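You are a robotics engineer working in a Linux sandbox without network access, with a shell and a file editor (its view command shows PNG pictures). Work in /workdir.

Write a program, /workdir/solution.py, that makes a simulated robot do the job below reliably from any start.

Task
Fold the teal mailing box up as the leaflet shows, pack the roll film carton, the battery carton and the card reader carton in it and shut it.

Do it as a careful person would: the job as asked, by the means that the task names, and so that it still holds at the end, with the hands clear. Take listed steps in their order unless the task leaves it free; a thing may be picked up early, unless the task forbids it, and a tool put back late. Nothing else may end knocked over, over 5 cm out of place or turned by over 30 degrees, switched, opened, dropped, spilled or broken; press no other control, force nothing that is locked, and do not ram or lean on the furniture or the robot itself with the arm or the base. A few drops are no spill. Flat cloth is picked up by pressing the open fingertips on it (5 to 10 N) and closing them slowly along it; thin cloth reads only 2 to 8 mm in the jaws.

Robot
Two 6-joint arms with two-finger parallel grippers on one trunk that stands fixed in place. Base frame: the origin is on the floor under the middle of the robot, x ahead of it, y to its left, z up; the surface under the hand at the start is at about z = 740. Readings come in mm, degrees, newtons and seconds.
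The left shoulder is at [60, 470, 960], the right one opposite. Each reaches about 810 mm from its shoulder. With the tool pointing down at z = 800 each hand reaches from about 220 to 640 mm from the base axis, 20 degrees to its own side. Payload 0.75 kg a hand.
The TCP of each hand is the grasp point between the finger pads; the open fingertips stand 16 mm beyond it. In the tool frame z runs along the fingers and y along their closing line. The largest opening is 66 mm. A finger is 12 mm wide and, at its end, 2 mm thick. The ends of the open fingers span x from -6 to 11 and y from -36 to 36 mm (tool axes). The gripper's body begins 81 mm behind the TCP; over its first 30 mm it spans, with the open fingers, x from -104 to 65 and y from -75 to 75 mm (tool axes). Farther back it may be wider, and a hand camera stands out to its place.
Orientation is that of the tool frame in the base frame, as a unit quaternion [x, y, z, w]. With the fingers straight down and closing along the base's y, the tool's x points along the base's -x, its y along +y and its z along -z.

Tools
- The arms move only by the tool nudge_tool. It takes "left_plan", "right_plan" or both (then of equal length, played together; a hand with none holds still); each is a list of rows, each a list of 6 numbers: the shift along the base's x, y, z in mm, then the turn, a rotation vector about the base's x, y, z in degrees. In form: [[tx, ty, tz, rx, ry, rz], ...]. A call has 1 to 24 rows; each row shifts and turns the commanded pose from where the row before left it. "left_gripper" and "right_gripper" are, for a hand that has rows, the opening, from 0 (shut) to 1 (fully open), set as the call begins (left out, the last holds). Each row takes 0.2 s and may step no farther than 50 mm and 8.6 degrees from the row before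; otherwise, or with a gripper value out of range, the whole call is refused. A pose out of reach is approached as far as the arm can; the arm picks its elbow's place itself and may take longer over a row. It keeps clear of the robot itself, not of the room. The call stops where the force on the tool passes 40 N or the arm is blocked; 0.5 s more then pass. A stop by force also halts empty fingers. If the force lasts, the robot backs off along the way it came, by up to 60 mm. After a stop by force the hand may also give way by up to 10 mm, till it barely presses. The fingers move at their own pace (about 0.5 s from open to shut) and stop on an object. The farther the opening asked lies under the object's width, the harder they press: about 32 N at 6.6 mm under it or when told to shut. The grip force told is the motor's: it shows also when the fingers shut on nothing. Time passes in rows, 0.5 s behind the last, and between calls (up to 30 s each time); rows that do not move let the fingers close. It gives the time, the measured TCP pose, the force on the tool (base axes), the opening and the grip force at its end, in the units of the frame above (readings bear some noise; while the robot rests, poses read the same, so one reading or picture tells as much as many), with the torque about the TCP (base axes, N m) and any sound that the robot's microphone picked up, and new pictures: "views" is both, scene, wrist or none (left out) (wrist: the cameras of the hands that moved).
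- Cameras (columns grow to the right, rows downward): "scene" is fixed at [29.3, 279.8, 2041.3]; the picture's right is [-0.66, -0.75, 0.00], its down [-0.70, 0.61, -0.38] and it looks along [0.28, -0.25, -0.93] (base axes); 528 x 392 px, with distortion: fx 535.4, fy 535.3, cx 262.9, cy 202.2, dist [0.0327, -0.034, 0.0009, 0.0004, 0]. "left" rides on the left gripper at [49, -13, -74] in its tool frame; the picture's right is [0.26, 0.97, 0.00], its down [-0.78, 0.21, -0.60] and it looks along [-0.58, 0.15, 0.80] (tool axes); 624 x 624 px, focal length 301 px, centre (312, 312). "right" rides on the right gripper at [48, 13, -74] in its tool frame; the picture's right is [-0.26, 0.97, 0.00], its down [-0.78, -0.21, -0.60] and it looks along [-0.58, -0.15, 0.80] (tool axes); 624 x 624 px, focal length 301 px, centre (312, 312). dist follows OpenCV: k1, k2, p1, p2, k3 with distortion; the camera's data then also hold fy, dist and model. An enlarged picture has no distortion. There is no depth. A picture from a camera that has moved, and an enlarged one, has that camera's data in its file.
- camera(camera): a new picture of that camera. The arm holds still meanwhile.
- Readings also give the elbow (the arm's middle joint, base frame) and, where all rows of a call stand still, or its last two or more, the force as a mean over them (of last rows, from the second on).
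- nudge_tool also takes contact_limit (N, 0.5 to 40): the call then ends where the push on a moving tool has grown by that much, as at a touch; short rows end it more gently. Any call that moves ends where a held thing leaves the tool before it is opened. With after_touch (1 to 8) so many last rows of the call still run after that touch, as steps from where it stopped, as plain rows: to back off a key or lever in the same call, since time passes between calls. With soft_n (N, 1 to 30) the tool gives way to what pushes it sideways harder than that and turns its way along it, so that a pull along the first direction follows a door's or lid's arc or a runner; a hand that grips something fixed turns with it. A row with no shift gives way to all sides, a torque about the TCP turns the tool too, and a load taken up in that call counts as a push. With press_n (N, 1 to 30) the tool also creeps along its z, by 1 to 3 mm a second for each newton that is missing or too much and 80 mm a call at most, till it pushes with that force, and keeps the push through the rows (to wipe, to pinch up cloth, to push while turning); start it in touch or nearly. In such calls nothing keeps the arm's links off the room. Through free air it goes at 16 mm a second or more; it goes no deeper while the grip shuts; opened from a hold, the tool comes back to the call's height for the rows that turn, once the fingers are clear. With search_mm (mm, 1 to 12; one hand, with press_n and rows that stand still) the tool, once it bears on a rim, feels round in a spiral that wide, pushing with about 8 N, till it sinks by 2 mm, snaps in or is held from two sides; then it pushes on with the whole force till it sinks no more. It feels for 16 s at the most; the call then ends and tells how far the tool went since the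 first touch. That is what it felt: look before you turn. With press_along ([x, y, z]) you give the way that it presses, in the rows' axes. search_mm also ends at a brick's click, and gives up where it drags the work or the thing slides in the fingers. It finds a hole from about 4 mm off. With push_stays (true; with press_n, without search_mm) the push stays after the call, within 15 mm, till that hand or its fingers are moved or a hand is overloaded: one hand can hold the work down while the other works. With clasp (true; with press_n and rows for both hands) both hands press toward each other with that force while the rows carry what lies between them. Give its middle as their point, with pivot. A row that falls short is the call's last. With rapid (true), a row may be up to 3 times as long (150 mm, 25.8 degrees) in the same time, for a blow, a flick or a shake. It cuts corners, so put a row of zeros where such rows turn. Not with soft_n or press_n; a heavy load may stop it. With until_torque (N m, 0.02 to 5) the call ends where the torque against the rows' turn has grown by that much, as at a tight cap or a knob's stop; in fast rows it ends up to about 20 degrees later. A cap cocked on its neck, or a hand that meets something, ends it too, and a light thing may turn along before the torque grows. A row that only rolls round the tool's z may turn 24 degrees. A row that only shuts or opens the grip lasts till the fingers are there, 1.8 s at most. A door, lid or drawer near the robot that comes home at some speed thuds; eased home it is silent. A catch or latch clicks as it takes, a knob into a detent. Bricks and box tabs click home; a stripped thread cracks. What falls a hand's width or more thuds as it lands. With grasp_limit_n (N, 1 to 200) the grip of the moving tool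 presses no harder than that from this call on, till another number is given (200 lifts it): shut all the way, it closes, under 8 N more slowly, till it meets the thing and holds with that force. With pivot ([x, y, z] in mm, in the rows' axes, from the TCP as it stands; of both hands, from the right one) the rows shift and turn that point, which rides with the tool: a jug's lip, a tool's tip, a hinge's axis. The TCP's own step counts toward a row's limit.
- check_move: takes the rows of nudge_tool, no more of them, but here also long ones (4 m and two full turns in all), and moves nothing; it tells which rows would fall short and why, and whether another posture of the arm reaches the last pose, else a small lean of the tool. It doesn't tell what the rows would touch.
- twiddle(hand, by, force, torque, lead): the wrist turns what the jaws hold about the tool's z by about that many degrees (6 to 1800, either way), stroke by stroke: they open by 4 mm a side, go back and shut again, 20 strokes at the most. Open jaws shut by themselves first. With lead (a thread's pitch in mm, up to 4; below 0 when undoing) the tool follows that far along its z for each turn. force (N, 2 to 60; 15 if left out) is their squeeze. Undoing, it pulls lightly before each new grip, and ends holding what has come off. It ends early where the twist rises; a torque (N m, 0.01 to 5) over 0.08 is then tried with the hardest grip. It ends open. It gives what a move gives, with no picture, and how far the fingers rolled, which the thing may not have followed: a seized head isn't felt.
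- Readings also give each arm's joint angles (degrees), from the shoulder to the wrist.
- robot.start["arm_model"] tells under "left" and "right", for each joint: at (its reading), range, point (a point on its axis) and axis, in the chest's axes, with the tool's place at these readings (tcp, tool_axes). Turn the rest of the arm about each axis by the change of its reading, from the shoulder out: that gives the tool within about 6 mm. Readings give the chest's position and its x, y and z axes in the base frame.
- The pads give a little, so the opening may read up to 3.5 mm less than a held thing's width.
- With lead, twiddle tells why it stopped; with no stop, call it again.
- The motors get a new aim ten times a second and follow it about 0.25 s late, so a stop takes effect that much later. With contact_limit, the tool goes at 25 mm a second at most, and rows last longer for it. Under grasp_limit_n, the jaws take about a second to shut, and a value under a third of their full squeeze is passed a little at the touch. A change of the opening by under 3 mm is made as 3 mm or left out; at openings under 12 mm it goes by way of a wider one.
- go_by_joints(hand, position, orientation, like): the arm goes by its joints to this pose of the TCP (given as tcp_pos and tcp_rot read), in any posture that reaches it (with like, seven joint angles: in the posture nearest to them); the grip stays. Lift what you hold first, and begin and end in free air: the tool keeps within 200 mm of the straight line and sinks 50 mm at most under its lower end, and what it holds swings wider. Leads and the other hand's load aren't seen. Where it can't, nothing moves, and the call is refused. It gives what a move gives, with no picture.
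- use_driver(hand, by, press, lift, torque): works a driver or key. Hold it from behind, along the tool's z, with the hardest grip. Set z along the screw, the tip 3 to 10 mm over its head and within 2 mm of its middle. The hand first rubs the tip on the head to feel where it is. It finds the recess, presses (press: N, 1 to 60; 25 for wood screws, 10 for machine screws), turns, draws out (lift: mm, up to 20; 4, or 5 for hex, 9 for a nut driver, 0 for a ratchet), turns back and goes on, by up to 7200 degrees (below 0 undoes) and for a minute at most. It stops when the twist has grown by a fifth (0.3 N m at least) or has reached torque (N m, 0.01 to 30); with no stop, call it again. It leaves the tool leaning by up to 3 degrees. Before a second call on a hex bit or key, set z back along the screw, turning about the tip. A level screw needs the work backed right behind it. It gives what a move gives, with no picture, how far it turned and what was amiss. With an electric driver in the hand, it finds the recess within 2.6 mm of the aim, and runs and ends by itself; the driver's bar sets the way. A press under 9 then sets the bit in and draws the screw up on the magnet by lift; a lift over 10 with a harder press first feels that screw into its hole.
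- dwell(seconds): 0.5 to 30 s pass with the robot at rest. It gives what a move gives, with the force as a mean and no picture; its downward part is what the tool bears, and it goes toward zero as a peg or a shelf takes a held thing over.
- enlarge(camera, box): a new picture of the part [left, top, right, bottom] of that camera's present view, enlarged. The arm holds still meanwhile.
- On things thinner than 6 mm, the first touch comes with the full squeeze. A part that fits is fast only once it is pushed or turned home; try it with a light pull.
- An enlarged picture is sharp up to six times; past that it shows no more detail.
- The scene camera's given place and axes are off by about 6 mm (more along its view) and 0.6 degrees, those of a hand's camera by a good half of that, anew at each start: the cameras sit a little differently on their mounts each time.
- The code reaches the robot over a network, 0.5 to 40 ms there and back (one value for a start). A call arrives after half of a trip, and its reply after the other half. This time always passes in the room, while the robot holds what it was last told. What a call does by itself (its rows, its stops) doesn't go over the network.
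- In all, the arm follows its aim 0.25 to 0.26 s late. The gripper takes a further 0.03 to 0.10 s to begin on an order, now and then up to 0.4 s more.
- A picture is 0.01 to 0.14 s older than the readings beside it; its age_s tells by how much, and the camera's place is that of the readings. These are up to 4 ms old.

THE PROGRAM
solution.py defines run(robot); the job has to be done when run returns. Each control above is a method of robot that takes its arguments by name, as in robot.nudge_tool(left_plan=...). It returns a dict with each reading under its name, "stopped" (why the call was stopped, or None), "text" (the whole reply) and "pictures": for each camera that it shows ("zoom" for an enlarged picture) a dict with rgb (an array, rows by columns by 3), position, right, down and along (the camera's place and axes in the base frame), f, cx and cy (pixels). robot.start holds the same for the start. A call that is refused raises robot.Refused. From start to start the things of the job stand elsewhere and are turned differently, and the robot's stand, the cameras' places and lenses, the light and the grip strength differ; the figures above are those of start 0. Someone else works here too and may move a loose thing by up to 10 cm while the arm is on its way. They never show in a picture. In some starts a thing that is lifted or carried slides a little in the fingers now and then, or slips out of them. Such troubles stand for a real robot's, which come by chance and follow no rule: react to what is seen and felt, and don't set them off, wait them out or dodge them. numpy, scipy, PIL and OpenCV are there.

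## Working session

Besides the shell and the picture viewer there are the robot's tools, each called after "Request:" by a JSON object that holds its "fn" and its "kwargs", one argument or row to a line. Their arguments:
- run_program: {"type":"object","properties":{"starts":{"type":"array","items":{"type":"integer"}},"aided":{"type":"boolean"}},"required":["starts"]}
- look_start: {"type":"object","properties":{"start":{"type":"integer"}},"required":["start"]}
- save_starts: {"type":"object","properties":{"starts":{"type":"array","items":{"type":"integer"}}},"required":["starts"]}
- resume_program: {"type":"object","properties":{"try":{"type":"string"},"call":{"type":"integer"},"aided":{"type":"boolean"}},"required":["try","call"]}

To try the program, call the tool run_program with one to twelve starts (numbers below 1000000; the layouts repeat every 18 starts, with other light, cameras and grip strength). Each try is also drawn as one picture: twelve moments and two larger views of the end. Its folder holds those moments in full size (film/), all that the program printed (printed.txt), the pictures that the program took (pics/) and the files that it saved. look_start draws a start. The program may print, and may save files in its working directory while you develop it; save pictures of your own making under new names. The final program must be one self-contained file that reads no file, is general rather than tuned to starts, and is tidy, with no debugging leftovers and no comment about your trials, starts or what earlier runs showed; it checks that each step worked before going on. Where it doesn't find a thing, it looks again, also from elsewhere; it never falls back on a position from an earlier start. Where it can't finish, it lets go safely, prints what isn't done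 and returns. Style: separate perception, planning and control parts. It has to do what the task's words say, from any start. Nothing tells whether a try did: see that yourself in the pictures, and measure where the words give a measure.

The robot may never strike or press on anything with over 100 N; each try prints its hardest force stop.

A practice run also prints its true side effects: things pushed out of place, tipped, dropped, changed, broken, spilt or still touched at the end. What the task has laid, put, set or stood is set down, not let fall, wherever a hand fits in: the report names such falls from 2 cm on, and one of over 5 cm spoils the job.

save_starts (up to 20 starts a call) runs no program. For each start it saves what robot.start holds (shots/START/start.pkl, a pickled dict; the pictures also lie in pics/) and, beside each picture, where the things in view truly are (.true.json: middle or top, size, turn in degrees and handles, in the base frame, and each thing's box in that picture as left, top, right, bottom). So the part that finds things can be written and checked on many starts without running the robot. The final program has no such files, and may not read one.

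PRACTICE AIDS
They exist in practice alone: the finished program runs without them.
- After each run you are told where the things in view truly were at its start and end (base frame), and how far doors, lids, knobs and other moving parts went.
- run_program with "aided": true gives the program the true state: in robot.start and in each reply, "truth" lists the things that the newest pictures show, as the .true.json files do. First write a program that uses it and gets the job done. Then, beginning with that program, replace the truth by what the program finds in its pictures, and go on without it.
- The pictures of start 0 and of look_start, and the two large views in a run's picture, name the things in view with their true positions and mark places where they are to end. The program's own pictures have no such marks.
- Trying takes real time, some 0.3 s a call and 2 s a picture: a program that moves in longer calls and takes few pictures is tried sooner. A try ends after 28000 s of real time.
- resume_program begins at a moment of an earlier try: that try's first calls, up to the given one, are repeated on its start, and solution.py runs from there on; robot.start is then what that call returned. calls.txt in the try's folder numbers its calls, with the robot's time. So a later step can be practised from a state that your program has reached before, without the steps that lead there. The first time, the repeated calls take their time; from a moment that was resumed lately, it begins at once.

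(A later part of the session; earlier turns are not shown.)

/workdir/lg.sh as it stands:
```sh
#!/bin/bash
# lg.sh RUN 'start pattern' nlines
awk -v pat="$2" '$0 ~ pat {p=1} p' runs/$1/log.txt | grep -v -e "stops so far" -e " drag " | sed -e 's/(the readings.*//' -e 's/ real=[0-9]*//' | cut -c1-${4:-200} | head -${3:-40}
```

```bash
cd /workdir && for s in 2 8 11 14; do echo "=== $s"; ./lg.sh 054_start$s '== .*packing' 160 200 | sed -e 's/ear..=[0-9]* *//g' -e 's/side.=[0-9]* *//g' -e 's/wing.=[0-9]* *//g' -e 's/\(front\|top\|inner\|flap\|back\)=[0-9]* *//g' | awk '/no hand/{exit} /shutting/{exit} {print}' | grep -A5 "in hand" | grep -e put -e carton | cut -c1-100; done 2>&1 | head -60; sed -n 1,106p dev/f_carton.py
```

```text
=== 2
  #434 put R[-2 35 14] e[-0 -4 -0] F[-5 -10 6] o28.8 T 333 38 -5 
  #435 put R[-2 37 12] e[0 -2 -2] F[1 2 3] o36.8 T 333 38 -5 
  #436 put R[-1 40 95] e[2 1 3] F[0 0 -5] o36.8 T 333 38 -5 
  #437 carton roll film [342.8  70.7 741.3] -5.4 28.0 c0.54 | T ([337.0, 73.0, 757.0], -5.0, 0)
  #451 put R[-30 -23 14] e[1 -3 -0] F[-1 -2 6] o42.0 T 333 38 -5 
  #452 put R[-30 -24 12] e[1 -4 -3] F[0 -0 3] o51.0 T 333 38 -5 
  #453 put R[-30 -21 96] e[1 -1 3] F[1 -0 -6] o51.0 T 333 38 -5 
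  #454 carton battery [309.2  23.6 741.3] 80.0 42.0 c0.38 | T ([304.0, 22.0, 754.0], -95.0, 0)
PRINT While packing the battery carton: the carton doesn't lie where it was to go
  #479 put R[-33 -16 17] e[-2 -4 -0] F[-2 -5 6] o42.6 T 327 43 0 
  #480 put R[-32 -15 14] e[-1 -3 -2] F[0 1 2] o50.6 T 327 43 0 
  #481 put R[-30 -13 97] e[1 -1 2] F[1 -0 -5] o50.6 T 327 43 0 
  #482 carton battery [299.9  21.9 741.3] 89.5 42.0 c0.65 | T ([295.0, 24.0, 754.0], -90.0, 0)
=== 8
  #494 put R[-6 37 9] e[-0 -2 0] F[-7 -18 7] o27.2 T 336 42 -1 
  #495 put R[-6 36 9] e[-0 -3 1] F[-1 1 0] o37.2 T 336 42 -1 
  #496 put R[-4 38 85] e[1 -1 -1] F[-1 1 -6] o37.2 T 336 42 -1 
  #497 carton roll film [330.9  77.8 742. ] -1.5 28.0 c0.51 | T ([336.0, 78.0, 757.0], -2.0, 0)
  #522 put R[-32 -25 9] e[-1 -3 -0] F[-3 -7 7] o42.0 T 336 42 -1 
  #523 put R[-33 -24 9] e[-1 -2 0] F[1 1 0] o51.2 T 336 42 -1 
  #524 put R[-31 -21 86] e[0 -0 -1] F[1 1 -6] o51.2 T 336 42 -1 
  #525 carton battery [299.5  25.3 742. ] 89.3 42.0 c0.42 | T ([305.0, 25.0, 754.0], 89.0, 0)
=== 11
  #474 put R[2 39 14] e[1 -0 2] F[-10 -19 10] o28.5 T 334 44 -1 
  #475 put R[0 37 7] e[-0 -2 -5] F[-4 -6 6] o37.5 T 334 44 -1 
  #476 put R[-2 39 87] e[1 0 -3] F[-1 -2 -6] o37.5 T 334 44 -1 
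  #477 carton roll film [333.6  80.7 742.6] -0.5 28.0 c0.49 | T ([337.0, 83.0, 757.0], 179.0, 0)
  #492 put R[-33 -12 11] e[-2 -1 -1] F[1 2 8] o43.2 T 334 45 -1 
  #493 put R[-32 -13 9] e[-2 -1 -3] F[2 4 6] o51.0 T 334 45 -1 
  #494 put R[-31 -13 87] e[0 -1 -3] F[-1 -1 -6] o51.3 T 334 45 -1 
  #495 carton battery [299.   27.2 742.6] 87.4 42.0 c0.66 | T ([303.0, 29.0, 754.0], -92.0, 0)
  #510 put R[31 -22 5] e[0 -2 -1] F[-7 -13 8] o37.2 T 334 45 -1 
  #511 put R[32 -21 4] e[1 -2 -2] F[6 9 11] o47.4 T 334 45 -1 
  #512 put R[32 -19 82] e[1 -0 -1] F[-0 -3 -6] o47.1 T 334 45 -1 
  #513 carton card reader [362.6  25.8 742.6] 89.7 38.0 c0.89 | T ([366.0, 27.0, 753.0], -90.0, 0)
=== 14
  #542 put R[-1 36 15] e[1 -3 0] F[-8 -16 8] o27.6 T 333 45 -1 
  #543 put R[-2 34 6] e[0 -5 -8] F[-8 -17 3] o37.5 T 333 45 -1 
  #544 put R[-1 40 93] e[1 1 1] F[-1 -4 -6] o37.5 T 333 45 -1 
  #545 carton roll film [335.5  78.2 742.3] -0.6 28.0 c0.50 | T ([337.0, 81.0, 757.0], -1.0, 0)
  #559 put R[-29 -21 12] e[2 -2 -1] F[-3 -5 8] o42.0 T 334 45 -1 
  #560 put R[-30 -22 9] e[1 -3 -4] F[-0 -1 3] o51.0 T 334 45 -1 
  #561 put R[-30 -16 92] e[1 1 1] F[-3 -2 -6] o51.0 T 334 45 -1 
  #562 carton battery [305.   25.4 742.3] 89.7 42.0 c0.57 | T ([307.0, 27.0, 754.0], 89.0, 0)
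CARTONS = {"roll film": (75.0, 28.0, 28.0), "battery": (60.0, 42.0, 22.0), "card reader": (68.0, 38.0, 20.0)}
BOARD = 8.0


class Carton:
    """A carton as seen: the pose of the middle of its bottom, its size as it lies, and how clearly it showed."""

    def __init__(self, name, place, size, clearness):
        self.name, self.place, self.size, self.clearness = name, place, vec(*size), clearness

    def seen_from(self, frame):
        return Carton(self.name, frame @ self.place, self.size, self.clearness)

    def corners(self):
        return apply(self.place, [self.size * corner for corner in product((-0.5, 0.5), (-0.5, 0.5), (0, 1))])


def carton_colour(picture, name, pixels_per_mm):
    """How much each pixel has of the carton's colour (purple, orange or white), its print left out."""
    r, g, b = cv2.split(np.log(picture.rgb.astype(np.float32) + 15))
    if name == "roll film":
        colour = np.clip(b - g, -0.1, 0.5)
    elif name == "battery":
        colour = np.clip(np.minimum(r - b, 3 * (r - g)), 0.1, 1.1) * 0.8
    else:
        colour = 1.5 * (np.minimum(g, b) - 0.5 * np.abs(r - b))
    return cv2.morphologyEx(cv2.GaussianBlur(colour, (0, 0), 0.6), cv2.MORPH_CLOSE, disc(round(2 * pixels_per_mm + 0.4)))


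def soft_fall(inner, outer):
    fall = np.clip(inner - outer, -0.3, 0.8)
    return np.sign(fall) * np.sqrt(np.abs(fall))


def weakest_counts(sides):
    return (np.min(sides, 0) + np.mean(sides, 0)) / 2


def scan_for_carton(picture, camera, colour, name, size, level, low, high, shunned, cell=3.0):
    """For each yaw, the place (x, y, yaw) between two corners of the table at which the colour falls off best
    across all four sides of the carton's outline. The white carton's sides lie in shade, so its outline is that
    of its top; the others' runs along the bottom of the sides in view."""
    half = np.linalg.norm(high - low) / 2 + size[0]
    grid = np.stack(np.meshgrid(*[np.arange(-half, half, cell)] * 2, [0.0], indexing="ij"), -1)[:, :, 0]
    found = []
    for yaw in range(0, 180, 9):
        frame = flat_pose(*(low + high) / 2, yaw, level)
        points, eye = apply(frame, grid), apply(inverse(frame), camera[:3, 3])
        bottom, top = (picture.sample(colour, picture.project(camera, points + z * EZ)) for z in (0, size[2]))
        sides = []
        for k, sign in product((0, 1), (-1, 1)):
            in_view = (sign * (eye[k] - grid[..., k]) > size[k] / 2) & (name != "card reader")
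            shifts = [-sign * round((size[k] / 2 + gap) / cell) for gap in (-4.5, 4.5)]
            fall = soft_fall(*(np.where(in_view, np.roll(bottom, n, k), np.roll(top, n, k)) for n in shifts))
            sides.append(cv2.blur(fall, (round(0.8 * size[1 - k] / cell) | 1, 1)[::1 - 2 * k]))
        wanted = ((points[..., :2] > low) & (points[..., :2] < high)).all(-1) & picture.holds(picture.project(camera, points))
        for point in shunned:
            wanted &= np.linalg.norm(points[..., :2] - point, axis=-1) > 25
        scores = np.where(wanted, weakest_counts(sides), -1)
        found.append((scores.max(), np.r_[points.reshape(-1, 3)[scores.argmax(), :2], yaw]))
    return [place for _, place in sorted(found, key=lambda entry: -entry[0])]


def outline_contrast(picture, camera, colour, name, size, level, places, gap):
    """The measure of scan_for_carton at any places (x, y, yaw), taken this far (mm) to both sides of the outline."""
    c, s = cosd(places[:, 2]), sind(places[:, 2])
    axes = np.stack([np.c_[c, s], np.c_[-s, c]])
    sides = []
    for k, sign in product((0, 1), (-1, 1)):
        outward, along = sign * axes[k], axes[1 - k]
        middle = places[:, :2] + outward * size[k] / 2
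        in_view = (((camera[:2, 3] - middle) * outward).sum(1) > 0) & (name != "card reader")
        flat = (middle[:, None, None] + along[:, None, None] * (np.linspace(-0.42, 0.42, 9) * size[1 - k])[:, None, None]
                + outward[:, None, None] * vec(-gap, gap)[:, None])
        height = np.broadcast_to((level + size[2] * ~in_view)[:, None, None, None], flat.shape[:-1] + (1,))
        pixels = picture.project(camera, np.concatenate([flat, height], -1))
        values = picture.sample(colour, pixels.reshape(len(places), -1, 2)).reshape(len(places), -1, 2)
        sides.append((soft_fall(values[..., 0], values[..., 1]) * picture.holds(pixels).all(-1)).mean(1))
    return weakest_counts(sides)


def fit_carton(picture, camera, colour, name, size, level, place):
    """The carton that fits best near a place (x, y, yaw)."""
    pixel = np.linalg.norm(np.r_[place[:2], level] - camera[:3, 3]) / picture.f
    for gap, step, turn_by in ((3.0, 2.0, 3.0), (1.5, 1.0, 1.5), (0.7, 0.4, 0.6)):
        places = place + np.array(list(product(range(-2, 3), repeat=3))) * (step, step, turn_by)
        scores = outline_contrast(picture, camera, colour, name, size, level, places, max(gap, 1.2 * pixel))
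        place = np.average(places, 0, np.exp((scores - scores.max()) / 0.008))
    return Carton(name, flat_pose(*place, level), size, scores.max())


def find_carton(picture, camera, name, low, high, levels, turned_over=False, shunned=()):
    """The carton that shows most clearly between two corners of the table, lying on one of these levels."""
    length, width, height = CARTONS[name]
    colour = carton_colour(picture, name, picture.f / np.linalg.norm(np.r_[(low + high) / 2, levels[0]] - camera[:3, 3]))
    sizes = {(length, width, height), (length, height, width) if turned_over else (length, width, height)}
    best = max((fit_carton(picture, camera, colour, name, size, levels[0], place) for size in sizes
                for place in scan_for_carton(picture, camera, colour, name, size, levels[0], low, high, shunned)[:4]),
               key=lambda carton: carton.clearness)
    found, top = [best], best.place[:3, 3] + best.size[2] * EZ
    for level in levels[1:]:
        moved = top + (top - camera[:3, 3]) * (level - levels[0]) / (top[2] - camera[2, 3])
        found.append(fit_carton(picture, camera, colour, name, best.size, level, np.r_[moved[:2], yaw_of(best.place)]))
    return max(found, key=lambda carton: carton.clearness)
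```

```bash
cd /workdir && ls && wc -l dev/*.py
```

```text
__pycache__
cl.sh
dev
dry.py
lg.sh
mk.sh
old
pics
runs
shots
solution.py
start0
tile.py
tmp
    85 dev/a_geo.py
    70 dev/b_kin.py
    98 dev/c_model.py
   210 dev/d_see.py
   118 dev/e_find.py
   106 dev/f_carton.py
   218 dev/g_rig.py
   727 dev/h_plan.py
   116 dev/i_hands.py
   131 dev/j_eyes.py
   378 dev/k_job.py
     9 dev/off.py
    18 dev/viz.py
    84 dev/z_dev.py
  2368 total
```

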